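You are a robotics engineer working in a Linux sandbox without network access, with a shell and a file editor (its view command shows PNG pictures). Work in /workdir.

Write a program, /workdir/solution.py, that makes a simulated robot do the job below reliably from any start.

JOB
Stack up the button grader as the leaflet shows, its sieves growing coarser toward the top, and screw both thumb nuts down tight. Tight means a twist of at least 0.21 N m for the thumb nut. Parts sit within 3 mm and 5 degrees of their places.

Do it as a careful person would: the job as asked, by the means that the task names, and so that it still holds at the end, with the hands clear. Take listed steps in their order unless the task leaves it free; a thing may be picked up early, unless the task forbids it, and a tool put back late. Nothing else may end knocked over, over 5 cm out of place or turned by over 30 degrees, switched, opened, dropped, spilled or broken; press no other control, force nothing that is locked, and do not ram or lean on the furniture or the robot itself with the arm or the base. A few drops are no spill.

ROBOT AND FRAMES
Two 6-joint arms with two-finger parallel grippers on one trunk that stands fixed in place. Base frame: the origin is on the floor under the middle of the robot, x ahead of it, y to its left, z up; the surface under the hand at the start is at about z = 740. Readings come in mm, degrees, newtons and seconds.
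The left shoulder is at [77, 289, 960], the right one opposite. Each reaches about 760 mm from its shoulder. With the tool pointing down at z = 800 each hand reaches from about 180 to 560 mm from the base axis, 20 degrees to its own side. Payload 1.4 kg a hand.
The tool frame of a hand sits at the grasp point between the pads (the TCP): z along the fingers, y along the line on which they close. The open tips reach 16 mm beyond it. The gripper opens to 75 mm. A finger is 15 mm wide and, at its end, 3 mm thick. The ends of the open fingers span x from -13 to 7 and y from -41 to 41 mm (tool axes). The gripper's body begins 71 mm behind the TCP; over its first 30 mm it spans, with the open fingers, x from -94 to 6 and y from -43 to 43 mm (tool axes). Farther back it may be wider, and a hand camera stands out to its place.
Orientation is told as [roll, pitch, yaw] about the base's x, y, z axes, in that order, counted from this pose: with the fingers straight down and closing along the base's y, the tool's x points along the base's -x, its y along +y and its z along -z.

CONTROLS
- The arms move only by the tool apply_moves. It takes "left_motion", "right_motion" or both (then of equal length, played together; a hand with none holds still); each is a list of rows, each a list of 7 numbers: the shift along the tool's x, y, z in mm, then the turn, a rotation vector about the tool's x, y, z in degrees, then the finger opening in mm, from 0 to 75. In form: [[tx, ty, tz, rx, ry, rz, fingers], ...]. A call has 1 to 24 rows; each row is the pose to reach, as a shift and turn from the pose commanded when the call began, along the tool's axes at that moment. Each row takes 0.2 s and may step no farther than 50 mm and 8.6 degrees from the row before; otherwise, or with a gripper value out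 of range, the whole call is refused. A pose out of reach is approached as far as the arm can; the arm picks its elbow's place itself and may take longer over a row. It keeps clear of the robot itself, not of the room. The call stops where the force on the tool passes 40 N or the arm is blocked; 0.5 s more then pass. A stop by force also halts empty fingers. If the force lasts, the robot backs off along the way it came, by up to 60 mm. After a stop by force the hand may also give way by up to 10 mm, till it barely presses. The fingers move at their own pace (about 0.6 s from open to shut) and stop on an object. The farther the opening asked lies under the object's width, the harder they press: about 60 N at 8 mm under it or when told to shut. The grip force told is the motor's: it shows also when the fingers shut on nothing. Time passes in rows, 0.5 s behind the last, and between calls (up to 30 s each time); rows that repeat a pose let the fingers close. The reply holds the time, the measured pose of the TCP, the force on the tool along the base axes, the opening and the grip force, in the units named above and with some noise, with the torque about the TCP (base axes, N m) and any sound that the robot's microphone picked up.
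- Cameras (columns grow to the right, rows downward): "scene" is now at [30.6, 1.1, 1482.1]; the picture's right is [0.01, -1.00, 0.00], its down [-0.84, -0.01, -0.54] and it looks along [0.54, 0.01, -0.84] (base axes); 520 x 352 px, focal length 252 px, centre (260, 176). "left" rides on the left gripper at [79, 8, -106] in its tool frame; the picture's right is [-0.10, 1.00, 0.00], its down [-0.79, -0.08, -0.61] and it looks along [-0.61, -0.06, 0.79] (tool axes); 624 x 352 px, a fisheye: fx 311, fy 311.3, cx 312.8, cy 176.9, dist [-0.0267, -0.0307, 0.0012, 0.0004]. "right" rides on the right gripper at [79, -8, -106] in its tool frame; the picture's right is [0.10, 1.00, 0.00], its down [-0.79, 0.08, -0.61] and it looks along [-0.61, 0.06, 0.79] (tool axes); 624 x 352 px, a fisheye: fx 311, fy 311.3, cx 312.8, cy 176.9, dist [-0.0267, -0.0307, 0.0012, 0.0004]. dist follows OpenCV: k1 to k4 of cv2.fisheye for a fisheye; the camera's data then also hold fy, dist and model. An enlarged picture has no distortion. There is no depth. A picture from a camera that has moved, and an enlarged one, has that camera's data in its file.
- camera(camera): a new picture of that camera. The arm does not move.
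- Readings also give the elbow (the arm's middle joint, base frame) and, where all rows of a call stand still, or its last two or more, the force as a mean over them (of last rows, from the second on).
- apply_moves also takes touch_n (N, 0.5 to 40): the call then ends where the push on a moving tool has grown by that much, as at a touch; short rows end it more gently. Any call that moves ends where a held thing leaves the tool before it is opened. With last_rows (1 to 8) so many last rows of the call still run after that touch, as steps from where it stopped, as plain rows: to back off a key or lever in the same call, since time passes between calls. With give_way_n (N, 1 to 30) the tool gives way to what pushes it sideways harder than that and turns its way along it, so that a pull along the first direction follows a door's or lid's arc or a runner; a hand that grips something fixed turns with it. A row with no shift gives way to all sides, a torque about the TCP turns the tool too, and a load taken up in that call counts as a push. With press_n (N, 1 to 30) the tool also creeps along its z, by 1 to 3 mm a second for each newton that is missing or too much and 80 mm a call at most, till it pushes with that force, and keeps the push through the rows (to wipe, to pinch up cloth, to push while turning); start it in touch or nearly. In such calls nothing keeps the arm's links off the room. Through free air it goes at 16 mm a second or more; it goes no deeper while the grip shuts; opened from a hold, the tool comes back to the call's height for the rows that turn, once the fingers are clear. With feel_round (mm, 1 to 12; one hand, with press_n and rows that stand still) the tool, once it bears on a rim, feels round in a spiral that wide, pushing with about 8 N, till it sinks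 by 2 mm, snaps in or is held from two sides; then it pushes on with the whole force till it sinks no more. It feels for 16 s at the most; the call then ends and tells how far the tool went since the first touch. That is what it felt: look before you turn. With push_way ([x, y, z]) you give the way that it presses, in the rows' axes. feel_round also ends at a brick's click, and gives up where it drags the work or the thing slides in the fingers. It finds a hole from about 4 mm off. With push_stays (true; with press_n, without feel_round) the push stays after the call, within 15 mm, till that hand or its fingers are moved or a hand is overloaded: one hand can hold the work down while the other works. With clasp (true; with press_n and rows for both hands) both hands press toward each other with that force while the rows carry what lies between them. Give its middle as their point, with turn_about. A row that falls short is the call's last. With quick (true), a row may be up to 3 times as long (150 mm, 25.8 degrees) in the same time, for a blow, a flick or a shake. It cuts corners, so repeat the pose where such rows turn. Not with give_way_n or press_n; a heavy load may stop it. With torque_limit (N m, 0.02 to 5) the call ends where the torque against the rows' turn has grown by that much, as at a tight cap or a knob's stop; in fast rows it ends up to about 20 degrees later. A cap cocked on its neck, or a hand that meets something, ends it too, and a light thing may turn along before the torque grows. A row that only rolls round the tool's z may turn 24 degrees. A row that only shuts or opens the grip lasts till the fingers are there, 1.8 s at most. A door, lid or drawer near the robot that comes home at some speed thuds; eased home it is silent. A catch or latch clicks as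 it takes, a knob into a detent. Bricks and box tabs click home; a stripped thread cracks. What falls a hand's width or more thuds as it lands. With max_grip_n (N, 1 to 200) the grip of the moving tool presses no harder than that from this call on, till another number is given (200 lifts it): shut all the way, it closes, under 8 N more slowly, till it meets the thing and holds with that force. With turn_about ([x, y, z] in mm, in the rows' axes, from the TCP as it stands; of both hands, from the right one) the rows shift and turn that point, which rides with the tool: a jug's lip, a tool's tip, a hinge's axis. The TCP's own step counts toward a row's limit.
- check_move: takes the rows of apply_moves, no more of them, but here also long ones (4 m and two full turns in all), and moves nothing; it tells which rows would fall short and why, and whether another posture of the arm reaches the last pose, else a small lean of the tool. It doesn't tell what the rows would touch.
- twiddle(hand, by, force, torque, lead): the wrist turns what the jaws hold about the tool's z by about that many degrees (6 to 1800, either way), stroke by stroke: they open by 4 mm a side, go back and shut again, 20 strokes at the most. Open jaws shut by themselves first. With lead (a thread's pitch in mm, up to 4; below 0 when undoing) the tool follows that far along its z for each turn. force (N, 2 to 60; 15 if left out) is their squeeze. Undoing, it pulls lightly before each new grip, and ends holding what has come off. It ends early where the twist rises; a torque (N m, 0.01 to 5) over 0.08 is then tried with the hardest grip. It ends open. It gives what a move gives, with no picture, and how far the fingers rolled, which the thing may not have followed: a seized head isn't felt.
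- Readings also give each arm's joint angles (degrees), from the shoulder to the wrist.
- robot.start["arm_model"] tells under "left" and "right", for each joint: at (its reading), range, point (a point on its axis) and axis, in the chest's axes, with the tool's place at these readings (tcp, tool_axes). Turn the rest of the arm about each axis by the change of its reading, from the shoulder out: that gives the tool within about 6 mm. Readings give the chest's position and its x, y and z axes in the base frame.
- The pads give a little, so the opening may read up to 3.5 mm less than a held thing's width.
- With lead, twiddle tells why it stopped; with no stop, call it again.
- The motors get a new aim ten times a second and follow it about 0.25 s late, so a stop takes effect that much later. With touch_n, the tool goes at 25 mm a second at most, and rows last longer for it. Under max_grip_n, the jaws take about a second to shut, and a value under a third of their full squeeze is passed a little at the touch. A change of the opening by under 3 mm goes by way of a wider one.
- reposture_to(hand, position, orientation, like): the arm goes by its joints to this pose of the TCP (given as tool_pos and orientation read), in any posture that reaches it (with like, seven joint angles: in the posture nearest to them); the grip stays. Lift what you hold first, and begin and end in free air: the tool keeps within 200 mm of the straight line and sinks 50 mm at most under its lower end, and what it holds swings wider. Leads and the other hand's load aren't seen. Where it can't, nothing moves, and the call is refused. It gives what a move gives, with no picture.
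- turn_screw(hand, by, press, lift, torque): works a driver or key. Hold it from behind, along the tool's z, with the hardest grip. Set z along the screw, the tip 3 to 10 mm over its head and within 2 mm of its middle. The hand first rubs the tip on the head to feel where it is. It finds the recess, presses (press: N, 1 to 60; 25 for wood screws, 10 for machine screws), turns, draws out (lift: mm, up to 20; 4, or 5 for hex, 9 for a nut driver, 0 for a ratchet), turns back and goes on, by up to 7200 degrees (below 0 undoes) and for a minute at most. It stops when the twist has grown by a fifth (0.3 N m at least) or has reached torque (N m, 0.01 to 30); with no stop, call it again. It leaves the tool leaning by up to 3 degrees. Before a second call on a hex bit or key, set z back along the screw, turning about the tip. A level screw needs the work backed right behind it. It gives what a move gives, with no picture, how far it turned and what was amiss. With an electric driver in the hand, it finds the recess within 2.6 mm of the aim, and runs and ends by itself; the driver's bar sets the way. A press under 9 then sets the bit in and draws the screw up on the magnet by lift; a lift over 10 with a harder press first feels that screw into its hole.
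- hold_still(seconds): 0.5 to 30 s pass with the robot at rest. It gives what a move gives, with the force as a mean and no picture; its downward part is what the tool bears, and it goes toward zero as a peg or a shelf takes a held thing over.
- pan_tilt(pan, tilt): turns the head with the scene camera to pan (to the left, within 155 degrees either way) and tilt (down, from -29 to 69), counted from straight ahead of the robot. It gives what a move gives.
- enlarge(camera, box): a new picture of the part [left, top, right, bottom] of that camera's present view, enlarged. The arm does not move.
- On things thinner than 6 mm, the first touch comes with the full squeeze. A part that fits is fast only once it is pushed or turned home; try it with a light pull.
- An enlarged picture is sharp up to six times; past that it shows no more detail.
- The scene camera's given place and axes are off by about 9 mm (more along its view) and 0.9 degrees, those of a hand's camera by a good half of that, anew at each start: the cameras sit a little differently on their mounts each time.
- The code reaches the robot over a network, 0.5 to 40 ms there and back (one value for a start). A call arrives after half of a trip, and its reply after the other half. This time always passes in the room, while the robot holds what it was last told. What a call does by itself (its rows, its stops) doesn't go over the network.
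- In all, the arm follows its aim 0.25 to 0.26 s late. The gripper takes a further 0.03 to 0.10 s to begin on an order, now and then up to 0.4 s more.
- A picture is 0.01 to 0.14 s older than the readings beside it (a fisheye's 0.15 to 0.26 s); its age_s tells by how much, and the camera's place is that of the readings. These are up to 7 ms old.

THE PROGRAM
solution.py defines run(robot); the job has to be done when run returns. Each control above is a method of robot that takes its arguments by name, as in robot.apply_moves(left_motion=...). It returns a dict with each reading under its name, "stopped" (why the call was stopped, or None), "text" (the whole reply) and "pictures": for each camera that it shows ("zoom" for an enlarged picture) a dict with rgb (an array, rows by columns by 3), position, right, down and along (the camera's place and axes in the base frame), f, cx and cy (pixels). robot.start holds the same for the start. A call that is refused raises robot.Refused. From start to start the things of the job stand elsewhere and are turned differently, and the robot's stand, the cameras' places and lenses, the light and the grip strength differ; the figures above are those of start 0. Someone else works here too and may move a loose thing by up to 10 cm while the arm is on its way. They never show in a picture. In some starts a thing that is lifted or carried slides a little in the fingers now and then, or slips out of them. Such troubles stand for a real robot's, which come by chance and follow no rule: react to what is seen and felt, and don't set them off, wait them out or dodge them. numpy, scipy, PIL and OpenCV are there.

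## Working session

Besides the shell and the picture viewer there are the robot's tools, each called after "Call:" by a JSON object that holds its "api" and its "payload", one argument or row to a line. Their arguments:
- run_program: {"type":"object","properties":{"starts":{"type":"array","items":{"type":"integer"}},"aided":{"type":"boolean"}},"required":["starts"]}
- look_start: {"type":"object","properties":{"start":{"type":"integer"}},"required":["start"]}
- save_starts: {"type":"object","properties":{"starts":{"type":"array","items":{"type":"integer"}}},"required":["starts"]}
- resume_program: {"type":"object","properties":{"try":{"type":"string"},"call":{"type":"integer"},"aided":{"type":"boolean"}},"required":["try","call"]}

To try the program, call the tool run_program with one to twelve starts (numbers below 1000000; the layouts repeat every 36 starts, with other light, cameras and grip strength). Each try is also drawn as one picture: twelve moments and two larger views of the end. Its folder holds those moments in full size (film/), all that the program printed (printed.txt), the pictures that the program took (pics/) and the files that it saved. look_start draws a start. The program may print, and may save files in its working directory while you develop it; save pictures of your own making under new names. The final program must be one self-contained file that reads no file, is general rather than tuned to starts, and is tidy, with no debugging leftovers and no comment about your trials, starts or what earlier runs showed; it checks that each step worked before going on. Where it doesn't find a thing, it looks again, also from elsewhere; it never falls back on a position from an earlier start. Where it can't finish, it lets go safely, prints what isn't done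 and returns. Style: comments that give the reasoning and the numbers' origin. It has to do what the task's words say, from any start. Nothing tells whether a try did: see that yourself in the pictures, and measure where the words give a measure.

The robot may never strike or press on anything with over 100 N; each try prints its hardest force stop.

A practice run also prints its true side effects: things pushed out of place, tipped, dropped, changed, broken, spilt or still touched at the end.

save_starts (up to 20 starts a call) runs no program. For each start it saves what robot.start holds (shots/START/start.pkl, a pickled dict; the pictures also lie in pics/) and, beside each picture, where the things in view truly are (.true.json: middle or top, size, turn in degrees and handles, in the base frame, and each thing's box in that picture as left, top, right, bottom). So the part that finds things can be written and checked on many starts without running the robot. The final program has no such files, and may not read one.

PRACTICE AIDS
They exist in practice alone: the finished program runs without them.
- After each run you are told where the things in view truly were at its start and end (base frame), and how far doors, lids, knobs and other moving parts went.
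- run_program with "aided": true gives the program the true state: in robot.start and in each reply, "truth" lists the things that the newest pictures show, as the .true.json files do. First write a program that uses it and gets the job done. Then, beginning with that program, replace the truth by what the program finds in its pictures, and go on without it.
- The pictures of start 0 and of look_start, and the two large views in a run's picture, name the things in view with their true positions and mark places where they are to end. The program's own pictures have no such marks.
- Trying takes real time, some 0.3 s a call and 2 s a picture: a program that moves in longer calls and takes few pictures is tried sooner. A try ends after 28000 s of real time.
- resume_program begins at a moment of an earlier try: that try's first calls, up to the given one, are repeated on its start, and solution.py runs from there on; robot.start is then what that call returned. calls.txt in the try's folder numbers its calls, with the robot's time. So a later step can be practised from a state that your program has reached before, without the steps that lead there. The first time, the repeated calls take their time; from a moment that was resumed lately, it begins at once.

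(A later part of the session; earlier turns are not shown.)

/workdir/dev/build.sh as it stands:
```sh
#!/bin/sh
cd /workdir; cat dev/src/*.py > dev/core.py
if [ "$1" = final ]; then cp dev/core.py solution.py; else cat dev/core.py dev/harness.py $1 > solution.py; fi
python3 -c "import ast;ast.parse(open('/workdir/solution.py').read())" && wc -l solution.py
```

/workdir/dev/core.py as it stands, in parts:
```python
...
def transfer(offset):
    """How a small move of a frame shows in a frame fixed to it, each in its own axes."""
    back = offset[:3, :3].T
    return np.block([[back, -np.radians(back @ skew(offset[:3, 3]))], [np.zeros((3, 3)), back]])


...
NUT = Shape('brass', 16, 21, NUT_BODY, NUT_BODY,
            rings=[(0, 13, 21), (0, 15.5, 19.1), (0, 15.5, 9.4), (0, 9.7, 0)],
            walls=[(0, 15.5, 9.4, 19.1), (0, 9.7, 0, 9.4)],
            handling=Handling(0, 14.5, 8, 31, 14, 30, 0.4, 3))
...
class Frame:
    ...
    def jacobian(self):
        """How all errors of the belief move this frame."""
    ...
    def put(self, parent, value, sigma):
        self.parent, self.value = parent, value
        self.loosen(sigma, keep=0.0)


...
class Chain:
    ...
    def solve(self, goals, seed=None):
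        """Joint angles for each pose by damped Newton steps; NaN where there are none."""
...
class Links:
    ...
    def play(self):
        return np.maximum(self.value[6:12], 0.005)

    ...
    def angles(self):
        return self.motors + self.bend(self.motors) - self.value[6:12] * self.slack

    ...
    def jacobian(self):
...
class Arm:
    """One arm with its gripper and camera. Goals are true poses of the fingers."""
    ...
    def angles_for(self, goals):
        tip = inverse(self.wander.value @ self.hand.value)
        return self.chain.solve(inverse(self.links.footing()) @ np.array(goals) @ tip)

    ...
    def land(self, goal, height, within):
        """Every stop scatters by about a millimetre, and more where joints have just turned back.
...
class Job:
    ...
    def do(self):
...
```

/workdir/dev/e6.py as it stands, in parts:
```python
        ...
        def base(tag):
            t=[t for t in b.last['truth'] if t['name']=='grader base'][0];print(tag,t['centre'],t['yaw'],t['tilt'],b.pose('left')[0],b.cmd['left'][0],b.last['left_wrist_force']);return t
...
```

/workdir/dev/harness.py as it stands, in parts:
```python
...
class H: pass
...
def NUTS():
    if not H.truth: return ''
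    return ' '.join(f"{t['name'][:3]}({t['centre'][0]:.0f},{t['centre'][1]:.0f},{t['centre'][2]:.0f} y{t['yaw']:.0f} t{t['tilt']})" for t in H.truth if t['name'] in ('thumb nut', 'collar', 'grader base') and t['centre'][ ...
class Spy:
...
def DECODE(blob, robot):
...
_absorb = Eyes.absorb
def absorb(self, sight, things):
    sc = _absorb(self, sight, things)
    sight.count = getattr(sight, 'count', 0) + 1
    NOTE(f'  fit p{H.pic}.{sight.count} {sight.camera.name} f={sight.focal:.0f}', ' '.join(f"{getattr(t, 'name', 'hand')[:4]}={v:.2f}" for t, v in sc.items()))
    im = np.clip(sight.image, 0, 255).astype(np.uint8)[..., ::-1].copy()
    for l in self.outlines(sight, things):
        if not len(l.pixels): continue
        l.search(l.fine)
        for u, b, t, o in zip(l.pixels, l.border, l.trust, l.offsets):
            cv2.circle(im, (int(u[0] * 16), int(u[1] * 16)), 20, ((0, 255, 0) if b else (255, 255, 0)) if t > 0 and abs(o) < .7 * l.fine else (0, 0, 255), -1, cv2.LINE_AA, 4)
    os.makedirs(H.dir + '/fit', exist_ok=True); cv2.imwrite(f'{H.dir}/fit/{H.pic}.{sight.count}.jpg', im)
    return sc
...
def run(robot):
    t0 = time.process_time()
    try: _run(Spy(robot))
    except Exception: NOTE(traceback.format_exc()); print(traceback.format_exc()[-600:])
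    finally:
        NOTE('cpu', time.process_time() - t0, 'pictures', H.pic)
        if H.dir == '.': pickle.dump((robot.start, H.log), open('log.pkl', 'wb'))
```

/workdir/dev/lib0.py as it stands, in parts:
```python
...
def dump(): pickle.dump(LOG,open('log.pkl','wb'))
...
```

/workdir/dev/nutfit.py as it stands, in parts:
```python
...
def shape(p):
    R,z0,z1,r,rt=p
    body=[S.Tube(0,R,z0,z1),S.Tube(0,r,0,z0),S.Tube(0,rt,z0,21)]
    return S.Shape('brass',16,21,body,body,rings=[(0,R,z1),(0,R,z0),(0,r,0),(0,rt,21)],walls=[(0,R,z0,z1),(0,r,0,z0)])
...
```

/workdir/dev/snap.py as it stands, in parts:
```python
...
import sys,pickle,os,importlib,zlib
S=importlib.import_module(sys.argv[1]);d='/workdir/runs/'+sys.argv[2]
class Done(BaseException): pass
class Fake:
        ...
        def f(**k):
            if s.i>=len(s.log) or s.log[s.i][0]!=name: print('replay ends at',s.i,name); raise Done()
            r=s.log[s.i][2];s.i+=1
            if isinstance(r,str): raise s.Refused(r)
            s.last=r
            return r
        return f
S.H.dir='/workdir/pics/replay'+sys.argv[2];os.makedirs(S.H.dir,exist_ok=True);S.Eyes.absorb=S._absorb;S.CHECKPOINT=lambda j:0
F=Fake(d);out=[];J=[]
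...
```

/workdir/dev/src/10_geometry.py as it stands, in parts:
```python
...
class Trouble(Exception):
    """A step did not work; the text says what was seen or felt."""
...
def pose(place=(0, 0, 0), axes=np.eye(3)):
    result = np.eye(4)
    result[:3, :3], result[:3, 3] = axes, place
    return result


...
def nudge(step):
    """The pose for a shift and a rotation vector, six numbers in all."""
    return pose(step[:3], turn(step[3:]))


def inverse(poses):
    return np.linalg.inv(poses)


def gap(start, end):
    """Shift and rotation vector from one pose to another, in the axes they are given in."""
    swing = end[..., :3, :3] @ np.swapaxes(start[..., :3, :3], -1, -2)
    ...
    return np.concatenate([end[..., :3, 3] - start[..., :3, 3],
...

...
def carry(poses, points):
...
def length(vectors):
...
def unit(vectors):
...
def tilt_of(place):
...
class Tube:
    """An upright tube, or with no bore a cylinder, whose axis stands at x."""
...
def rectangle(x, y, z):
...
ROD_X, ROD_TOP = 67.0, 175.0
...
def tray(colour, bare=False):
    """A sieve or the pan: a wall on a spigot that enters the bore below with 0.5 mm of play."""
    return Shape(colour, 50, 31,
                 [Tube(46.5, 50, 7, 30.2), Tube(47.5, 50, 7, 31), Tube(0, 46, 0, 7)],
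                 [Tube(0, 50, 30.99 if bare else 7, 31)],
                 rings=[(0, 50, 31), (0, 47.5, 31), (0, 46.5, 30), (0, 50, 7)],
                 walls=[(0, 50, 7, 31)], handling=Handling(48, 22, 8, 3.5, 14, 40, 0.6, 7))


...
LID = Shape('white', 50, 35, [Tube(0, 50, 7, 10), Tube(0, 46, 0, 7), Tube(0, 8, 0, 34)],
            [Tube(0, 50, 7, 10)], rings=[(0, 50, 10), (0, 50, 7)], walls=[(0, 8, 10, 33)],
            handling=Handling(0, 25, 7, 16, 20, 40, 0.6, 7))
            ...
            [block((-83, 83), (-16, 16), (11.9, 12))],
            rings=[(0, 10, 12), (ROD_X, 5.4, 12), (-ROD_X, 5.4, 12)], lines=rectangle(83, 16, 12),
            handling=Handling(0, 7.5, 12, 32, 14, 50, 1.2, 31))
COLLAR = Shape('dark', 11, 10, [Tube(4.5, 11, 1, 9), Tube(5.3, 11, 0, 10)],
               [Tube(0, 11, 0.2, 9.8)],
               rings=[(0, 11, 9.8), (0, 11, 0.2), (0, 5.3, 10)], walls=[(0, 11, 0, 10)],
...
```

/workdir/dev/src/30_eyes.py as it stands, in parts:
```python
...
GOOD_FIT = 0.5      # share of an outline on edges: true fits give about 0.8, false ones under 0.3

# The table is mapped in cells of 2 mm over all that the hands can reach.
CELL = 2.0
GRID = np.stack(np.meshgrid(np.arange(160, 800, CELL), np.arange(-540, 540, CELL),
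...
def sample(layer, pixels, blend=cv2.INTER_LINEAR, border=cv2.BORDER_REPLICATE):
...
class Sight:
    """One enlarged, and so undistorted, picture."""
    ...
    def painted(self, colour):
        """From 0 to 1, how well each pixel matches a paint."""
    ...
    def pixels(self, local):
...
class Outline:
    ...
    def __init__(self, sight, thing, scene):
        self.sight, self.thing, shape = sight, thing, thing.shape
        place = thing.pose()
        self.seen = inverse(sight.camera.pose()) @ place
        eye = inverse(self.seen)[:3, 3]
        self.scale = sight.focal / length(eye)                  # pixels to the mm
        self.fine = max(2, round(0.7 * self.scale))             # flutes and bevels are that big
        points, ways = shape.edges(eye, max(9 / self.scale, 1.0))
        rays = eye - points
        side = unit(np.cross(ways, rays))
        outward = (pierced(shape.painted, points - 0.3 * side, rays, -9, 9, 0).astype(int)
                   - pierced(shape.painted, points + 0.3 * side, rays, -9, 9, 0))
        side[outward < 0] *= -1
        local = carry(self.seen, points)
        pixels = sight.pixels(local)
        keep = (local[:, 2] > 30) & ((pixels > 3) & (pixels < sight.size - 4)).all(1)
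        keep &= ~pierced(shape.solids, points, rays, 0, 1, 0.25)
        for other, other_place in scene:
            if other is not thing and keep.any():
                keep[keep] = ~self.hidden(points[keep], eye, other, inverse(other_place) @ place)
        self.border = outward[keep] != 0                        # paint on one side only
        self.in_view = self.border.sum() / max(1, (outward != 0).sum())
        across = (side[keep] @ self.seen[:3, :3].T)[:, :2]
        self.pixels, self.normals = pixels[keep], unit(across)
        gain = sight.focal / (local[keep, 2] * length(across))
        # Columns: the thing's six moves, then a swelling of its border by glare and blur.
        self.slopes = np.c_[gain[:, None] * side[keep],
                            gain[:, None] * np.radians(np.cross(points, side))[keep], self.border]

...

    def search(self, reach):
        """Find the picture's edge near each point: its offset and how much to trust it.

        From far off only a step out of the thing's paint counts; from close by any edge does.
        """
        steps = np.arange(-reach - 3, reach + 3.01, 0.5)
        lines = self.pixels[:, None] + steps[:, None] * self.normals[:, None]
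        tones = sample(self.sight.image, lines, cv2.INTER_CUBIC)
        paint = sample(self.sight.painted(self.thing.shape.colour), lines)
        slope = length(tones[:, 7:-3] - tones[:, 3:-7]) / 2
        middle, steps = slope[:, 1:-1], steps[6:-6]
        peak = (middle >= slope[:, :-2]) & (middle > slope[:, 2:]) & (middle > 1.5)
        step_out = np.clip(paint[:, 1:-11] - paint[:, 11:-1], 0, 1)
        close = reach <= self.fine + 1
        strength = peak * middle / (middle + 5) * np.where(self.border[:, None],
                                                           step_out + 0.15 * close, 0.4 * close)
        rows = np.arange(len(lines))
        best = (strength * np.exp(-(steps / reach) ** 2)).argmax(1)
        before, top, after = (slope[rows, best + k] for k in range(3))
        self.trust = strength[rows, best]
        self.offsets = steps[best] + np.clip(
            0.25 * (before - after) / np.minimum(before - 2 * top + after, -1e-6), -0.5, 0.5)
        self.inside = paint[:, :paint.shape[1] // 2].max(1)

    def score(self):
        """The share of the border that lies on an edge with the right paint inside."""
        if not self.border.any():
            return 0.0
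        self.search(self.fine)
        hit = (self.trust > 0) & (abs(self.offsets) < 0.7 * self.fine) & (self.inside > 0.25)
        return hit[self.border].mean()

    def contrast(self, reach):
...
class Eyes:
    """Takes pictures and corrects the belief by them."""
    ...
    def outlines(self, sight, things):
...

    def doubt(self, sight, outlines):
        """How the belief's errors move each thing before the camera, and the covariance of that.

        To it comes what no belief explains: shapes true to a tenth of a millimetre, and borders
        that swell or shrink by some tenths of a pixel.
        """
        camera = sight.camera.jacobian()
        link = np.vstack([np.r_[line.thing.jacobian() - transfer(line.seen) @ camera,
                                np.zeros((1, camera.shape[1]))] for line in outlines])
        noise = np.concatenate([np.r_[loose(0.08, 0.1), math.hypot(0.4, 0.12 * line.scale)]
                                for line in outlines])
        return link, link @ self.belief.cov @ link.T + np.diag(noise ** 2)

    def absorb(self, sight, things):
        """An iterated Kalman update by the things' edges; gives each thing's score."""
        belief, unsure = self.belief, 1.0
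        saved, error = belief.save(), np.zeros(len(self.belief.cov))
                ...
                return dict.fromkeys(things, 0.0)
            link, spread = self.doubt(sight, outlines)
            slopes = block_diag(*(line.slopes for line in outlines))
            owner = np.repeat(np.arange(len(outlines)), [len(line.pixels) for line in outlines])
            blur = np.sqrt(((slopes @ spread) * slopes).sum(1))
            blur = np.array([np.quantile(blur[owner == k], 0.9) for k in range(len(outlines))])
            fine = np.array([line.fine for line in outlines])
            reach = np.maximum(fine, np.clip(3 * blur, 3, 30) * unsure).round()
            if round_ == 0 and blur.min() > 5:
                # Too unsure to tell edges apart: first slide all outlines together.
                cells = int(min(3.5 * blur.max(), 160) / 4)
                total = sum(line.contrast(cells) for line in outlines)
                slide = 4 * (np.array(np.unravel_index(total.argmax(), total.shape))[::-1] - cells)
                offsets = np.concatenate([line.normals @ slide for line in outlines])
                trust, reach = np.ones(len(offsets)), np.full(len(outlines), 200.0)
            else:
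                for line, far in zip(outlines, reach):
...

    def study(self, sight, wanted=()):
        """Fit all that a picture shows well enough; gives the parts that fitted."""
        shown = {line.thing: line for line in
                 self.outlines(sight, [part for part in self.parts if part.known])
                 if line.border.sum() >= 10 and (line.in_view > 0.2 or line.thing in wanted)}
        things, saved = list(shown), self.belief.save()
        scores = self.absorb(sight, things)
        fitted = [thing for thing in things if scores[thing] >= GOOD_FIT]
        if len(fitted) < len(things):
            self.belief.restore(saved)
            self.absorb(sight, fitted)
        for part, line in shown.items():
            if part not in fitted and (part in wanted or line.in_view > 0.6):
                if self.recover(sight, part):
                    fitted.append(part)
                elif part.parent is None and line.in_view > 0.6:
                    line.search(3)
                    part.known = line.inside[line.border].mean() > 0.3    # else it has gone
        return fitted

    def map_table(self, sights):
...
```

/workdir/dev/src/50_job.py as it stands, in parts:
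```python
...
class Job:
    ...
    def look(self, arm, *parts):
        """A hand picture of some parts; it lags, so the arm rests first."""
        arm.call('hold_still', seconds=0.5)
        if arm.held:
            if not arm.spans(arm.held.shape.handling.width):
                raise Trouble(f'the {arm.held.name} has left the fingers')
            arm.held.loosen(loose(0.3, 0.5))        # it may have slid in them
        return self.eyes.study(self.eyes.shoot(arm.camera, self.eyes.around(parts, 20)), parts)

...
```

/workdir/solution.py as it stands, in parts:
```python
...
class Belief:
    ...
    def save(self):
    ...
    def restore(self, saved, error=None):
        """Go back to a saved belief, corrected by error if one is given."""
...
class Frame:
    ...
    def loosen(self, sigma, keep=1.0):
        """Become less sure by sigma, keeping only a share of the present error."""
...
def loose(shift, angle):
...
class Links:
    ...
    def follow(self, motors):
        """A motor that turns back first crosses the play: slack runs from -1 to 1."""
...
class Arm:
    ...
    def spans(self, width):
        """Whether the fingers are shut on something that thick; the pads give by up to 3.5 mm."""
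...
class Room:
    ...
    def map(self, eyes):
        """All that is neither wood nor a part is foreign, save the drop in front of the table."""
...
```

```bash
cd /workdir; python3 - <<'E'
import re
p='dev/src/10_geometry.py';s=open(p).read()
s=s.replace('''                 [Tube(0, 50, 30.99 if bare else 7, 31)],
                 rings=[(0, 50, 31), (0, 47.5, 31), (0, 46.5, 30), (0, 50, 7)],
''','''                 [Tube(0, 50, 30.99, 31)] if bare else [Tube(0, 50, 7, 31), Tube(0, 46, 0, 7)],
                 rings=[(0, 50, 31), (0, 47.5, 31), (0, 46.5, 30), (0, 50, 7), (0, 46, 0)],
''')
s=s.replace('''rings=[(0, 50, 10), (0, 50, 7)], walls''','''rings=[(0, 50, 10), (0, 50, 7), (0, 46, 0)],
            walls''')
s=s.replace('''(-ROD_X, 5.4, 12)], lines=rectangle(83, 16, 12),
''','''(-ROD_X, 5.4, 12)],
            lines=rectangle(83, 16, 12) + rectangle(83, 16, 0)
            + [((x, y, 0), (x, y, 12)) for x in (83, -83) for y in (16, -16)],
''')
open(p,'w').write(s)
p='dev/src/30_eyes.py';s=open(p).read()
s=s.replace('''        self.sight, self.thing, shape = sight, thing, thing.shape
''','''        self.sight, self.thing, shape = sight, thing, thing.shape
        self.held = isinstance(thing.parent, Gripper)
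''')
s=s.replace('''    def search(self, reach):
        """Find the picture's edge near each point: its offset and how much to trust it.

        From far off only a step out of the thing's paint counts; from close by any edge does.
        """
        steps = np.arange(-reach - 3, reach + 3.01, 0.5)
        lines = self.pixels[:, None] + steps[:, None] * self.normals[:, None]
        tones = sample(self.sight.image, lines, cv2.INTER_CUBIC)
        paint = sample(self.sight.painted(self.thing.shape.colour), lines)
        slope = length(tones[:, 7:-3] - tones[:, 3:-7]) / 2
        middle, steps = slope[:, 1:-1], steps[6:-6]
        peak = (middle >= slope[:, :-2]) & (middle > slope[:, 2:]) & (middle > 1.5)
        step_out = np.clip(paint[:, 1:-11] - paint[:, 11:-1], 0, 1)
        close = reach <= self.fine + 1
        strength = peak * middle / (middle + 5) * np.where(self.border[:, None],
                                                           step_out + 0.15 * close, 0.4 * close)
        rows = np.arange(len(lines))
''','''    def scan(self, reach):
        """Across each point in half pixels: the steps, the paint, the slope and its peaks."""
        steps = np.arange(-reach - 3, reach + 3.01, 0.5)
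        lines = self.pixels[:, None] + steps[:, None] * self.normals[:, None]
        tones = sample(self.sight.image, lines, cv2.INTER_CUBIC)
        slope = length(tones[:, 7:-3] - tones[:, 3:-7]) / 2
        middle = slope[:, 1:-1]
        peak = (middle >= slope[:, :-2]) & (middle > slope[:, 2:]) & (middle > 1.5)
        return (steps[6:-6], sample(self.sight.painted(self.thing.shape.colour), lines), slope,
                peak * middle / (middle + 5))

    def likeliest_move(self, sigma):
        """The move that brings most points onto edges of any colour, and what share it gains.

        Random moves are tried, then ever smaller changes to the best of them.
        """
        steps, _, _, peaks = self.scan(50)
        near = np.max([np.roll(peaks, k, 1) * math.exp(-(k / self.fine / 1.5) ** 2)
                       for k in range(-3 * self.fine, 3 * self.fine + 1)], axis=0)

        def merit(moves):
            index = (2 * (moves @ self.slopes[:, :6].T - steps[0])).round().clip(0, len(steps) - 1)
            return (near[np.arange(len(near)), index.astype(int)].mean(1)
                    - 0.004 * ((moves / sigma) ** 2).sum(1))
        dice, best = np.random.default_rng(0), np.zeros((30, 6))
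        for share in (1, 0.4, 0.2, 0.1, 0.05):
            moves = np.r_[best, best.repeat(100, 0) + share * sigma * dice.normal(size=(3000, 6))]
            best = moves[np.argsort(-merit(moves))[:30]]
        return best[0], -np.diff(merit(best[0] * [[1], [0]]))[0]

    def search(self, reach):
        """Find the picture's edge near each point: its offset and how much to trust it.

        From far off only a step out of the thing's paint counts; from close by any edge does.
        """
        steps, paint, slope, peaks = self.scan(reach)
        step_out = np.clip(paint[:, 1:-11] - paint[:, 11:-1], 0, 1)
        close = reach <= self.fine + 1
        strength = peaks * np.where(self.border[:, None] & (not self.held),
                                    step_out + 0.15 * close, 0.4 * close)
        rows = np.arange(len(peaks))
''')
s=s.replace('''        hit = (self.trust > 0) & (abs(self.offsets) < 0.7 * self.fine) & (self.inside > 0.25)
        return hit[self.border].mean()
''','''        hit = (self.trust > 0) & (abs(self.offsets) < 0.7 * self.fine)
        return hit.mean() if self.held else (hit & (self.inside > 0.25))[self.border].mean()
''')
s=s.replace('''    def absorb(self, sight, things):
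        """An iterated Kalman update by the things' edges; gives each thing's score."""
        belief, unsure = self.belief, 1.0
        saved, error = belief.save(), np.zeros(len(self.belief.cov))
''','''    def absorb(self, sight, things, guess=None):
        """An iterated Kalman update by the things' edges; gives each thing's score.

        With a guess at the first thing's error, only the edges close to that guess count.
        """
        belief, unsure = self.belief, 1.0
        saved, error = belief.save(), np.zeros(len(self.belief.cov))
        if guess is not None:
            error[things[0].slots], unsure = guess, 0.0
            belief.restore(saved, error)
''')
s=s.replace('''            if round_ == 0 and blur.min() > 5:''','''            if unsure == 1 and round_ == 0 and blur.min() > 5:''')
s=s.replace('''    def study(self, sight, wanted=()):
        """Fit all that a picture shows well enough; gives the parts that fitted."""
        shown = {line.thing: line for line in
                 self.outlines(sight, [part for part in self.parts if part.known])
                 if line.border.sum() >= 10 and (line.in_view > 0.2 or line.thing in wanted)}
        things, saved = list(shown), self.belief.save()
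''','''    def follow(self, sight, line):
        """Fit a held part, which may have slid. Its colour is no guide, as metal mirrors."""
        part, saved = line.thing, self.belief.save()
        move, gain = line.likeliest_move(SLIDE)
        part.loosen(SLIDE / 20 + abs(move) * (gain > 0.1))
        if self.absorb(sight, [part], move)[part] >= GOOD_FIT:
            return True
        self.belief.restore(saved)
        return False

    def study(self, sight, wanted=()):
        """Fit all that a picture shows well enough; gives the parts that fitted."""
        shown = {line.thing: line for line in
                 self.outlines(sight, [part for part in self.parts if part.known])
                 if line.border.sum() >= 10 and (line.in_view > 0.2 or line.thing in wanted)}
        held = [part for part, line in shown.items() if line.held and self.follow(sight, line)]
        shown = {part: line for part, line in shown.items() if not line.held}
        things, saved = list(shown), self.belief.save()
''')
s=s.replace('''            if part not in fitted and (part in wanted or line.in_view > 0.6):
''','''            if not (part in fitted or part.seated) and (part in wanted or line.in_view > 0.6):
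''')
s=s.replace('''    # else it has gone
        return fitted
''','''    # else it has gone
        return held + fitted
''')
s=s.replace('''
# The table is mapped''','''SLIDE = np.array([2.5, 0.4, 2.5, 0.8, 3, 0.8])      # between the pads, a part moves along them

# The table is mapped''')
open(p,'w').write(s)
p='dev/src/50_job.py';s=open(p).read()
s=s.replace('''        if arm.held:
            if not arm.spans(arm.held.shape.handling.width):
                raise Trouble(f'the {arm.held.name} has left the fingers')
            arm.held.loosen(loose(0.3, 0.5))        # it may have slid in them
''','''        if arm.held and not arm.spans(arm.held.shape.handling.width):
            raise Trouble(f'the {arm.held.name} has left the fingers')
''')
open(p,'w').write(s)
p='dev/harness.py';s=open(p).read()
s=s.replace('''def absorb(self, sight, things):
    sc = _absorb(self, sight, things)''','''def absorb(self, sight, things, *a):
    sc = _absorb(self, sight, things, *a)''')
open(p,'w').write(s)
E
cat > dev/bench.py <<'E'
# held-part fits from snapshots. usage: bench.py [-p] [-d] run... ; -p perturbs, -d draws
import sys,pickle,zlib,os,numpy as np
sys.path.insert(0,'/workdir')
import solution as S
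from collections import defaultdict
S.H.dir='/workdir/pics/b';os.makedirs(S.H.dir,exist_ok=True)
TN=S.TN
def err(p,truth):
    c=S.carry(p.pose(),[[0,0,p.shape.height/2]])[0]
    ts=[t for t in truth if t['name']==TN.get(p.name,p.name)]
    if not ts: return None,None
    t=min(ts,key=lambda t:S.length(np.array(t['centre'])-c));return c-t['centre'],t
def one(sn,perturb=0,rng=None):
    j=S.DECODE(pickle.loads(zlib.decompress(sn['job'])),None);S.H.pic=sn['pic']
    arm=[a for a in j.arms if a.name==sn['cam']][0];p=arm.held
    if p is None: return
    p.loosen([1.2,.4,1.2,1.,1.5,1.])
    if perturb: p.value=p.value@S.nudge(perturb*S.SLIDE*rng.normal(size=6)*[1,.5,1,.5,1,.5])
    sight=S.Sight(sn['picture'],arm.camera);seen=j.eyes.study(sight,[j.parts[i] for i in sn['wanted']])
    sc=j.eyes.outlines(sight,[p])[0].score()
    return j,arm,p,seen,sc
def rows(run):
    out=[]
    for sn in pickle.load(open(f'/workdir/snaps/{run}.pkl','rb')):
        r=one(sn)
        if not r: continue
        j,arm,p,seen,sc=r;e,t=err(p,sn['truth'])
        if e is None: continue
        refs=[q for q in seen if q is not p and (q.seated or q is j.base)]
        near=S.length(p.pose()[:2,3]-j.base.pose()[:2,3])<90
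        d=np.full(3,np.nan)
        if refs and near:
            q=max(refs,key=lambda q:q.level-S.length(q.pose()[:2,3]-p.pose()[:2,3]));er=err(q,sn['truth'])[0]
            if er is not None:
                d=e-er;d[2]=e[2];y=arm.pose()[:3,1];f=S.unit(np.cross(y,[0,0,1]));d=np.array([d@f,d@S.unit(y*[1,1,0]),d[2]])
        devs=[]
        if '-p' in sys.argv:
            rng=np.random.default_rng(sn['pic'])
            for k in range(2):
                r2=one(sn,1,rng);g=S.gap(p.value,r2[2].value);devs.append((S.length(g[:3]),S.length(g[3:5]),r2[4]))
        out.append((run,sn['pic'],p.name,arm.name[0],round(S.tilt_of(S.inverse(p.value)@S.pose(axes=S.DOWN))),sc,d,S.tilt_of(p.pose())-t.get('tilt',0),devs))
    return out
if __name__=='__main__':
    if '-d' not in sys.argv: S.Eyes.absorb=S._absorb
    import multiprocessing as mp
    with mp.Pool(2) as P: R=sum(P.map(rows,[a for a in sys.argv[1:] if a[0]!='-']),[])
    pickle.dump(R,open('/workdir/pics/bench.pkl','wb'))
    G=defaultdict(list)
    for r in R: G[r[2],r[0][-7:],r[3],int(round(r[4]/8)*8)].append(r)
    import warnings;warnings.simplefilter('ignore')
    for k in sorted(G):
        g=G[k];d=np.array([r[6] for r in g]);dv=np.array([x for r in g for x in r[8]])
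        print(k[0][:6],*k[1:],f'n{len(g)} p{g[0][1]} sc {min(r[5] for r in g):.2f}/{np.mean([r[5] for r in g]):.2f}',np.nanmean(d,0).round(1),'sd',np.nanstd(d,0).round(1),f'tilt {np.mean([abs(r[7]) for r in g]):.1f}',*( [f'dev med {np.median(dv[:,0]):.1f} max {dv[:,0].max():.1f} bad {(dv[:,0]>2.5).sum()}/{len(dv)} lost {(dv[:,2]<.5).sum()}'] if len(dv) else []))
E
dev/build.sh; cd dev;  export OMP_NUM_THREADS=1 OPENBLAS_NUM_THREADS=1; time python3 bench.py -p 023_start1 023_start2 023_start7
```

```text
2000 solution.py
catch  _start1 r 32 n5 p30 sc 0.82/0.86 [-0.5  0.3 -0.1] sd [0.5 0.4 0.3] tilt 0.3 dev med 0.0 max 1.2 bad 0/10 lost 0
catch  _start2 r 32 n5 p30 sc 0.83/0.87 [-1.2  0.7  0.3] sd [1.6 0.9 0.5] tilt 0.2 dev med 0.0 max 0.1 bad 0/10 lost 0
catch  _start7 r 32 n5 p30 sc 0.85/0.89 [-0.5 -0.3  0.2] sd [0.8 1.1 0.4] tilt 0.4 dev med 0.0 max 0.1 bad 0/10 lost 0
clamp  _start1 l 40 n6 p116 sc 0.54/0.81 [-0.4 -0.7  1.7] sd [0.5 1.2 2.1] tilt 2.1 dev med 0.0 max 7.5 bad 1/12 lost 0
clamp  _start1 l 48 n5 p120 sc 0.95/0.96 [-0.4 -0.  -0.4] sd [0.4 0.3 0.2] tilt 0.3 dev med 0.0 max 2.0 bad 0/10 lost 0
clamp  _start2 r 32 n7 p89 sc 0.52/0.56 [0.8 2.2 9.9] sd [1.6 0.6 3.6] tilt 5.0 dev med 3.4 max 7.7 bad 9/14 lost 3
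clamp  _start2 r 40 n20 p84 sc 0.91/0.95 [-0.2  0.2  0. ] sd [0.6 0.4 0.4] tilt 0.3 dev med 0.0 max 9.0 bad 6/40 lost 0
clamp  _start7 l 40 n5 p86 sc 0.96/0.97 [ 0.4 -0.8 -0.6] sd [0.3 0.3 0.4] tilt 0.2 dev med 0.0 max 0.0 bad 0/10 lost 0
collar _start1 l 32 n5 p130 sc 0.96/0.99 [ 1.4 -0.8 -0.8] sd [0.2 0.2 0.4] tilt 0.4 dev med 0.5 max 2.5 bad 0/10 lost 1
collar _start1 r 32 n7 p138 sc 0.87/0.97 [ 2.3  0.4 -0.8] sd [0.3 0.3 0.2] tilt 0.6 dev med 0.5 max 5.3 bad 1/14 lost 1
collar _start1 r 40 n4 p142 sc 0.95/0.97 [ 2.9  0.3 -1. ] sd [0.1 0.2 0.2] tilt 0.9 dev med 0.7 max 1.3 bad 0/8 lost 0
collar _start2 l 32 n4 p120 sc 0.97/0.99 [ 0.1  0.3 -0.1] sd [0.3 0.3 0.3] tilt 1.4 dev med 0.5 max 1.0 bad 0/8 lost 0
collar _start2 l 40 n1 p124 sc 0.88/0.88 [-0.1  0.8 -0.6] sd [0. 0. 0.] tilt 1.4 dev med 2.0 max 2.9 bad 1/2 lost 1
collar _start2 r 32 n5 p128 sc 0.90/0.94 [-0.7  0.3 -0.4] sd [0.3 0.2 0.4] tilt 0.7 dev med 0.5 max 4.3 bad 2/10 lost 2
collar _start7 r 16 n2 p96 sc 0.97/0.97 [ 0.5 -0.5 -0.9] sd [0.  0.3 0. ] tilt 0.5 dev med 1.2 max 1.6 bad 0/4 lost 0
collar _start7 r 24 n3 p94 sc 0.94/0.97 [ 0.1 -0.5 -0.8] sd [0.2 0.1 0.4] tilt 1.0 dev med 0.7 max 2.2 bad 0/6 lost 0
collar _start7 r 40 n5 p102 sc 0.97/0.99 [ 1.1 -0.5 -0.7] sd [0.3 0.1 0.2] tilt 0.7 dev med 0.5 max 3.0 bad 1/10 lost 0
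lid _start1 r 32 n8 p96 sc 0.85/0.89 [ 0.2 -0.   0.2] sd [0.7 0.3 0.1] tilt 0.6 dev med 0.1 max 0.2 bad 0/16 lost 0
lid _start2 l 24 n2 p79 sc 0.88/0.93 [ 0.3  0.2 -0.1] sd [0.  0.1 0.3] tilt 0.5 dev med 0.0 max 0.1 bad 0/4 lost 0
lid _start2 l 32 n3 p76 sc 0.86/0.89 [-0.1 -0.1 -0.1] sd [0.2 0.3 0.2] tilt 0.6 dev med 0.1 max 0.1 bad 0/6 lost 0
lid _start7 r 32 n5 p78 sc 0.85/0.91 [0.  0.  0.2] sd [0.1 0.4 0.2] tilt 0.3 dev med 0.1 max 0.1 bad 0/10 lost 0
orange _start1 r 32 n5 p80 sc 0.81/0.83 [-0.   0.3  0.2] sd [0.2 0.2 0.3] tilt 0.2 dev med 0.0 max 0.1 bad 0/10 lost 0
orange _start2 l 24 n4 p61 sc 0.87/0.89 [ 0.3  0.4 -0.3] sd [0.2 0.2 0.3] tilt 0.3 dev med 0.0 max 0.1 bad 0/8 lost 0
orange _start2 l 32 n1 p60 sc 0.87/0.87 [nan nan nan] sd [nan nan nan] tilt 0.4 dev med 0.0 max 0.1 bad 0/2 lost 0
orange _start7 r 32 n5 p62 sc 0.84/0.86 [ 0.1 -0.3  0.4] sd [0.2 0.4 0.2] tilt 0.4 dev med 0.0 max 0.0 bad 0/10 lost 0
pink s _start1 l 48 n16 p38 sc 0.78/0.85 [-0.8  0.2 -0.3] sd [1.2 0.4 0.4] tilt 0.2 dev med 0.0 max 6.4 bad 8/32 lost 0
pink s _start1 r 32 n5 p64 sc 0.82/0.85 [ 0.2  0.  -0.5] sd [0.2 0.3 0.4] tilt 0.4 dev med 0.0 max 0.1 bad 0/10 lost 0
pink s _start2 l 32 n8 p38 sc 0.87/0.90 [-0.9 -1.1 -0. ] sd [0.7 1.  0.5] tilt 0.3 dev med 0.0 max 0.1 bad 0/16 lost 0
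pink s _start7 l 40 n5 p38 sc 0.88/0.90 [-0.5 -0.2 -0.3] sd [0.6 0.1 0.5] tilt 0.3 dev med 0.0 max 0.0 bad 0/10 lost 0
purple _start1 r 32 n5 p88 sc 0.81/0.84 [-0.7 -0.5  0.2] sd [0.1 0.4 0.4] tilt 0.2 dev med 0.0 max 0.1 bad 0/10 lost 0
purple _start2 r 32 n5 p68 sc 0.80/0.82 [-0.5  0.1  0. ] sd [0.2 0.4 0.2] tilt 0.3 dev med 0.0 max 1.1 bad 0/10 lost 0
purple _start7 r 32 n5 p70 sc 0.84/0.88 [ 0.3 -0.2  0. ] sd [1.  0.3 0.3] tilt 0.3 dev med 0.0 max 0.0 bad 0/10 lost 0
teal s _start1 r 32 n5 p72 sc 0.80/0.84 [-0.1  0.5 -0. ] sd [0.3 0.4 0.3] tilt 0.3 dev med 0.0 max 0.1 bad 0/10 lost 0
teal s _start2 r 32 n8 p49 sc 0.80/0.83 [-0.5 -0.1  0.2] sd [0.3 0.4 0.2] tilt 0.3 dev med 0.0 max 0.1 bad 0/16 lost 0
teal s _start7 r 32 n5 p54 sc 0.83/0.85 [-0.5 -0.4  0.1] sd [0.2 0.3 0.4] tilt 0.3 dev med 0.0 max 0.1 bad 0/10 lost 0
thumb  _start1 r 32 n51 p152 sc 0.83/0.96 [-1.9  0.3  0.7] sd [0.5 0.3 0.4] tilt 0.6 dev med 0.3 max 1.8 bad 0/102 lost 0
thumb  _start2 l 32 n5 p151 sc 0.86/0.95 [-0.   0.4  0.6] sd [0.7 0.1 0.6] tilt 0.6 dev med 0.3 max 1.5 bad 0/10 lost 0
thumb  _start2 r 32 n5 p136 sc 0.87/0.96 [-0.7 -0.2  0.5] sd [0.4 0.4 0.4] tilt 0.7 dev med 0.5 max 1.7 bad 0/10 lost 0
thumb  _start7 r 32 n5 p110 sc 0.78/0.92 [-1.5 -0.6  0.5] sd [0.3 0.1 0.1] tilt 0.9 dev med 0.6 max 1.2 bad 0/10 lost 0
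real	4m6.029s
user	6m30.706s
sys	0m19.294s
```

```bash
cd /workdir; python3 - <<'E'
p='dev/src/30_eyes.py';s=open(p).read()
old=s[s.index("    def doubt(self"):s.index("    def absorb(self")]
new='''    def doubt(self, sight, outlines):
        """How the belief's errors move each thing before the camera, and the covariance of that.

        To it comes what no belief explains: shapes true to a tenth of a millimetre, borders that
        swell or shrink by some tenths of a pixel, and so a doubt in the distance that size tells.
        """
        camera, links, noises = sight.camera.jacobian(), [], []
        for line in outlines:
            links += [line.thing.jacobian() - transfer(line.seen) @ camera, 0 * camera[:1]]
            depth = np.r_[inverse(line.seen)[:3, 3] * SIZE_DOUBT / line.thing.shape.radius, 0, 0, 0]
            noises += [np.diag(loose(0.08, 0.1) ** 2) + np.outer(depth, depth),
                       0.4 ** 2 + (0.12 * line.scale) ** 2]
        link = np.vstack(links)
        return link, link @ self.belief.cov @ link.T + block_diag(*noises)

'''
s=s.replace(old,new)
s=s.replace('''SLIDE = np''','''SIZE_DOUBT = 0.35
SLIDE = np''')
old=s[s.index("    def follow(self"):s.index("    def study(self")]
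new='''    def follow(self, sight, line):
        """Fit a held part, which may have slid. Its colour is no guide, as metal mirrors."""
        part, saved, fits = line.thing, self.belief.save(), []
        for sigma in (SLIDE, SLIDE / 2, 2 * SLIDE):
            move, gain = line.likeliest_move(sigma)
            part.loosen(SLIDE / 20 + abs(move) * (gain > 0.1))
            fits.append((self.absorb(sight, [part], move)[part], self.belief.save()))
            self.belief.restore(saved)
            if fits[-1][0] > 0.85:
                break
        score, fit = max(fits, key=lambda fit: fit[0])
        if score >= FIRM_FIT:
            self.belief.restore(fit)
        return score >= FIRM_FIT

'''
s=s.replace(old,new)
s=s.replace('''SIZE_DOUBT =''','''FIRM_FIT = 0.68     # the same for a held part, where any edge counts: 0.8 to 1, false ones 0.55
SIZE_DOUBT =''')
open(p,'w').write(s)
E
cat > dev/bench2.py <<'E'
# chained in-hand fits for small parts
from bench import *
def rows(a):
    run,sd=a;S.SIZE_DOUBT=sd;out=[];last=None
    for sn in pickle.load(open(f'/workdir/snaps/{run}.pkl','rb')):
        j=S.DECODE(pickle.loads(zlib.decompress(sn['job'])),None)
        arm=[a for a in j.arms if a.name==sn['cam']][0];p=arm.held
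        if p is None: last=None;continue
        if p.shape.radius>20: continue
        if last is not None:
            if len(out[-1][3])>=4: continue
            p.put(arm.hand,last[0],np.zeros(6));j.belief.cov[p.slots,p.slots]=last[1]
        else: out.append((run,sn['pic'],p.name,[]))
        if sd<9: seen=j.eyes.study(S.Sight(sn['picture'],arm.camera),[j.parts[i] for i in sn['wanted']])
        else:
            v=p.value;seen=j.eyes.study(S.Sight(sn['picture'],arm.camera),[j.parts[i] for i in sn['wanted']]);p.value=v
        last=p.value,j.belief.cov[p.slots,p.slots].copy()
        e,t=err(p,sn['truth']);refs=[q for q in seen if q is not p and q.seated and q.level>140]
        if refs and S.length(p.pose()[:2,3]-j.base.pose()[:2,3])<90 and e is not None:
            er=np.mean([err(q,sn['truth'])[0] for q in refs if err(q,sn['truth'])[0] is not None],0)
            d=e-er;d[2]=e[2];y=arm.pose()[:3,1];f=S.unit(np.cross(y,[0,0,1]));out[-1][3].append([d@f,d@S.unit(y*[1,1,0]),d[2]])
    return out
if __name__=='__main__':
    S.Eyes.absorb=S._absorb
    import multiprocessing as mp
    for sd in (0,0.35,1.0,10):
        with mp.Pool(2) as P: R=sum(P.map(rows,[(a,sd) for a in sys.argv[1:]]),[])
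        for nm in('collar','thumb nut'):
            d=np.array([np.mean(r[3],0) for r in R if r[2]==nm and r[3]]);print(sd,nm,d[:,0].round(1),'mean',d.mean(0),'sd',d.std(0))
E
dev/build.sh; cd dev;  export OMP_NUM_THREADS=1 OPENBLAS_NUM_THREADS=1; time python3 bench2.py 023_start1 023_start2 023_start7
```

```text
2009 solution.py
0 collar [ 1.3  2.2  0.4 -1.   0.2  0.9] mean [ 0.66 -0.05 -0.61] sd [0.99 0.61 0.21]
0 thumb nut [-1.3 -1.8 -0.2 -1.4 -1.  -1.4] mean [-1.19  0.01  0.51] sd [0.51 0.41 0.37]
0.35 collar [ 0.7  1.8 -0.2 -1.6 -0.2  0.7] mean [ 0.2  -0.05 -0.35] sd [1.07 0.61 0.24]
0.35 thumb nut [-1.3 -1.9 -0.5 -1.5 -0.8 -0.9] mean [-1.15  0.02  0.42] sd [0.47 0.39 0.32]
1.0 collar [ 0.6  1.7 -0.4 -1.8 -0.3  0.6] mean [ 0.07 -0.05 -0.26] sd [1.1  0.63 0.25]
1.0 thumb nut [-1.3 -1.9 -0.7 -1.4 -0.7 -0.7] mean [-1.11  0.    0.4 ] sd [0.46 0.38 0.32]
10 collar [ 0.6  1.8 -0.5 -1.8 -0.6  0.5] mean [-0.   -0.05 -0.23] sd [1.12 0.61 0.27]
10 thumb nut [-0.2 -1.7 -0.1 -1.3  1.8 -0.7] mean [-0.4   0.03  1.08] sd [1.12 0.36 0.88]
real	1m36.192s
user	2m27.527s
sys	0m8.971s
```

```bash
cd /workdir/dev; cat > bench3.py <<'E'
from bench2 import *
import bench2
def rows2(a):
    run,k=a
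    r,t,h,hub=k
    S.NUT.rings=[(0,t,21),(0,r,19.1),(0,r,9.4),(0,hub,0)];S.NUT.walls=[(0,r,9.4,19.1),(0,hub,0,9.4)]
    return [x for x in bench2.rows((run,0.35))]
if __name__=='__main__':
    S.Eyes.absorb=S._absorb
    import multiprocessing as mp
    for k in ((15.3,13,0,9.7),(15.3,12.8,0,9.5),(15.5,13,0,9.4)):
        with mp.Pool(2) as P: R=sum(P.map(rows2,[(a,k) for a in sys.argv[1:]]),[])
        d=np.array([np.mean(r[3],0) for r in R if r[2]=='thumb nut' and r[3]]);print(k,d[:,0].round(1),'mean',d.mean(0),'sd',d.std(0))
E
export OMP_NUM_THREADS=1 OPENBLAS_NUM_THREADS=1; time python3 bench3.py 023_start1 023_start2 023_start7
```

```text
(15.3, 13, 0, 9.7) [-1.5 -2.1 -0.7 -1.9 -0.8 -0.9] mean [-1.3   0.02  0.48] sd [0.54 0.4  0.33]
(15.3, 12.8, 0, 9.5) [-1.8 -2.4 -1.4 -2.5 -2.2 -1.9] mean [-2.02 -0.    0.81] sd [0.39 0.42 0.44]
(15.5, 13, 0, 9.4) [-1.7 -2.5 -1.5 -2.4 -1.1 -1. ] mean [-1.71 -0.04  0.58] sd [0.57 0.41 0.34]
real	1m4.109s
user	1m42.200s
sys	0m6.402s
```

```bash
cd /workdir/dev; cat > land.py <<'E'
# joint-space residuals of landings. usage: land.py module run from to
import sys,pickle,os,importlib,numpy as np
S=importlib.import_module(sys.argv[1]);d='/workdir/runs/'+sys.argv[2];a,b=map(int,sys.argv[3:5])
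src=open('snap.py').read();exec(src[src.index('class Done'):src.index('S.H.dir=')])
S.H.dir='/workdir/pics/replay';S.Eyes.absorb=S._absorb;S.CHECKPOINT=lambda j:0
ck=max((int(f[3:-4]) for f in os.listdir(d) if f.startswith('ck_') and int(f[3:-4])<=a))
import zlib
F=Fake(d);F.i=ck;R=S.Spy(F);j=S.DECODE(pickle.loads(zlib.decompress(open(f'{d}/ck_{ck}.bin','rb').read())),R)
_d=S.Arm.drive
def drive(self,path,**k):
    a0=self.links.angles();want=self.angles_for(path[-1:])[0];_d(self,path,**k)
    if a<=S.H.n<=b:
        cmd=self.chain.solve(self.command[None],self.links.motors)[0]
        print(S.H.n,len(path),'mv',(want-a0).round(1),'way',''.join('+' if w>0 else '-' for w in self.way),'res',(self.links.angles()-want).round(2),'lead',(cmd-self.links.motors).round(2),S.gap(path[-1],self.pose())[:3].round(1))
    if S.H.n>b: print(self.lead.T.round(2),self.links.play().round(2),self.links.motors.round());raise Done()
S.Arm.drive=drive
try: j.do()
except Done: pass
E
export OMP_NUM_THREADS=1 OPENBLAS_NUM_THREADS=1; python3 land.py sol023 023_start1 484 524
```

```text
485 2 mv [ 0.5 -1.1  3.  -2.8  0.5  0.2] way +-+-++ res [-0.52  0.64 -1.65  0.91 -0.5  -0.09] lead [ 0.9  -1.64  2.19 -1.57  1.2   0.27] [ 2.9 -3.   2.5]
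488 6 mv [ 0.5 -1.3  6.1 -4.7  0.6  0.1] way +-+-++ res [-0.53  0.68 -1.32  0.56 -0.55 -0.06] lead [ 0.91 -1.89  2.02 -1.37  1.24  0.24] [ 3.3 -2.8  0.9]
489 3 mv [ 0.5 -0.2 -3.1  3.4  0.6  0.1] way +--+++ res [-0.49  0.91 -1.95  1.08 -0.52  0.07] lead [ 0.87 -2.36  1.73 -0.94  1.19  0.11] [ 3.  -2.5  1.5]
490 6 mv [ 0.5 -1.5  6.6 -5.2  0.5 -0.1] way +-+-+- res [-0.42  0.31 -0.76  0.3  -0.32 -0.08] lead [ 0.81 -1.9   1.66 -1.27  0.99 -0.26] [ 2.4 -2.7  1.3]
491 3 mv [ 0.4  0.2 -3.7  3.7  0.3  0.1] way ++-+++ res [-0.43  0.73 -1.11  0.56 -0.2   0.14] lead [ 0.81 -0.38  1.09 -0.58  0.87  0.05] [ 2.4 -2.9 -1.1]
492 6 mv [ 0.4 -1.3  5.7 -4.6  0.2 -0.1] way +-+-+- res [-0.37  0.05 -0.41  0.04 -0.13  0.16] lead [ 0.76 -1.67  1.47 -1.08  0.8  -0.56] [ 2.2 -2.6  2.1]
495 10 mv [ 0.3 -0.1  6.5 -5.9  0.  -0.1] way +++-+- res [-0.33 -0.7  -1.73 -0.24 -0.02  0.15] lead [ 0.72  0.94  2.84 -0.78  0.68 -0.52] [ 8.7 -0.6 18. ]
496 14 mv [ 0.3  0.7  2.   0.   0.  -0.1] way +-++++ res [-0.33 -0.86 -1.65 -0.51 -0.51  0.34] lead [ 0.94 -0.77  2.75  0.51  1.31 -0.19] [ 9.1  1.1 19.4]
499 4 mv [ 0.5  0.6 -6.9  9.1  0.7 -0.2] way ++-++- res [-0.52  0.8  -0.52  0.06 -0.49 -0.08] lead [ 1.05 -0.63  0.64 -0.16  1.16 -0.26] [ 2.2 -2.9 -4.6]
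502 6 mv [ 0.5 -0.8  3.5 -2.9  0.4  0.1] way +-+-++ res [-0.46  0.21 -0.28  0.02 -0.09  0.15] lead [ 0.85 -1.83  1.42 -1.08  0.88  0.01] [ 2.  -3.6 -0.3]
503 3 mv [ 0.5  0.2 -4.2  3.9  0.1 -0.2] way ++-++- res [-0.46  0.67 -0.49  0.32 -0.05  0.16] lead [ 0.87 -0.67  0.69 -0.44  0.84 -0.53] [ 1.5 -3.8 -3.7]
504 6 mv [ 0.4 -1.2  5.  -4.4  0.  -0.2] way +-+-+- res [-0.42  0.39 -0.74  0.43 -0.03  0.17] lead [ 0.8  -2.02  1.94 -1.51  0.82 -0.49] [ 2.  -3.3  0.3]
505 3 mv [ 0.4  0.1 -3.7  3.5  0.  -0.2] way ++-++- res [-0.4   0.61 -1.02  1.02  0.13  0.18] lead [ 0.78 -0.73  1.31 -1.21  0.66 -0.54] [ 0.6 -4.  -1.2]
506 6 mv [ 0.4 -1.1  5.5 -5.  -0.1 -0.2] way +-+--- res [-0.38  0.27 -0.8   0.37 -0.37  0.03] lead [ 0.76 -1.96  2.12 -1.55 -0.07 -0.35] [ 2.  -2.   1.7]
509 10 mv [ 0.3 -0.5  7.1 -6.6  0.3 -0.1] way +++-+- res [-0.3  -0.85 -1.21 -0.94  0.05  0.1 ] lead [ 0.68  0.68  2.6  -0.25  0.74 -0.47] [ 9.4 -0.3 17.5]
510 14 mv [ 0.3  0.9  1.4  0.7 -0.  -0.1] way +-+-++ res [-0.3  -0.92 -1.42 -0.86 -0.16  0.3 ] lead [ 0.82 -0.81  2.84 -0.33  1.09 -0.14] [ 9.8  0.5 19.2]
513 4 mv [ 0.4  0.6 -7.   9.3  0.3 -0.3] way ++-++- res [-0.39  0.25  0.23 -0.38 -0.02  0.2 ] lead [ 0.84 -0.47  0.21  0.08  0.81 -0.52] [ 1.5 -3.2 -3. ]
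516 6 mv [ 0.4 -0.3  2.9 -2.7  0.1 -0.2] way +-+-+- res [-0.4   0.12 -1.65  1.09 -0.06  0.21] lead [ 0.84 -1.84  3.03 -2.29  0.85 -0.58] [ 2.7 -2.9  7.2]
517 3 mv [ 0.4  0.3 -2.7  2.8  0.1 -0.2] way ++-++- res [-0.41  0.31 -0.87  0.65 -0.06  0.21] lead [ 0.84 -0.59  1.33 -0.97  0.85 -0.52] [ 1.4 -3.3  1.3]
518 6 mv [ 0.4 -0.7  5.2 -4.6  0.1 -0.2] way +-+-+- res [-0.4   0.04 -1.08  0.7  -0.06  0.2 ] lead [ 0.83 -1.76  2.61 -2.03  0.91 -0.52] [ 2.2 -3.   5.1]
519 3 mv [ 0.4  0.3 -3.2  3.2  0.1 -0.2] way ++-++- res [-0.4   0.11 -0.13 -0.08 -0.05  0.2 ] lead [ 0.83 -0.44  0.72 -0.33  0.84 -0.54] [ 1.7 -3.2 -0.1]
520 6 mv [ 0.4 -0.5  4.5 -3.9  0.  -0.2] way +-+-+- res [-0.39  0.11 -0.4   0.16 -0.04  0.21] lead [ 0.82 -1.84  2.02 -1.56  0.83 -0.54] [ 1.8 -3.1  1.2]
523 10 mv [ 0.3 -0.   6.2 -6.  -0.1 -0.2] way +++--- res [-0.28 -0.2  -0.05 -0.1  -0.59  0.06] lead [ 0.66 -0.08  1.71 -1.32  0.27 -0.38] [ 1.  -0.6  2.5]
524 14 mv [ 0.3  0.2  0.2 -0.1  0.6 -0.1] way +-+-++ res [-0.28 -0.5   0.69 -0.94 -0.61  0.13] lead [ 0.9  -1.24  0.97 -0.47  1.52  0.02] [ 1.4 -0.5  2.2]
[[ 0.08 -1.01  1.15 -0.81  0.23 -0.08]
 [ 0.3   0.7   0.52  0.5   0.56  0.24]] [0.14 0.03 0.02 0.02 0.07 0.03] [16. 43. 60. 44. 90.  4.]
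```

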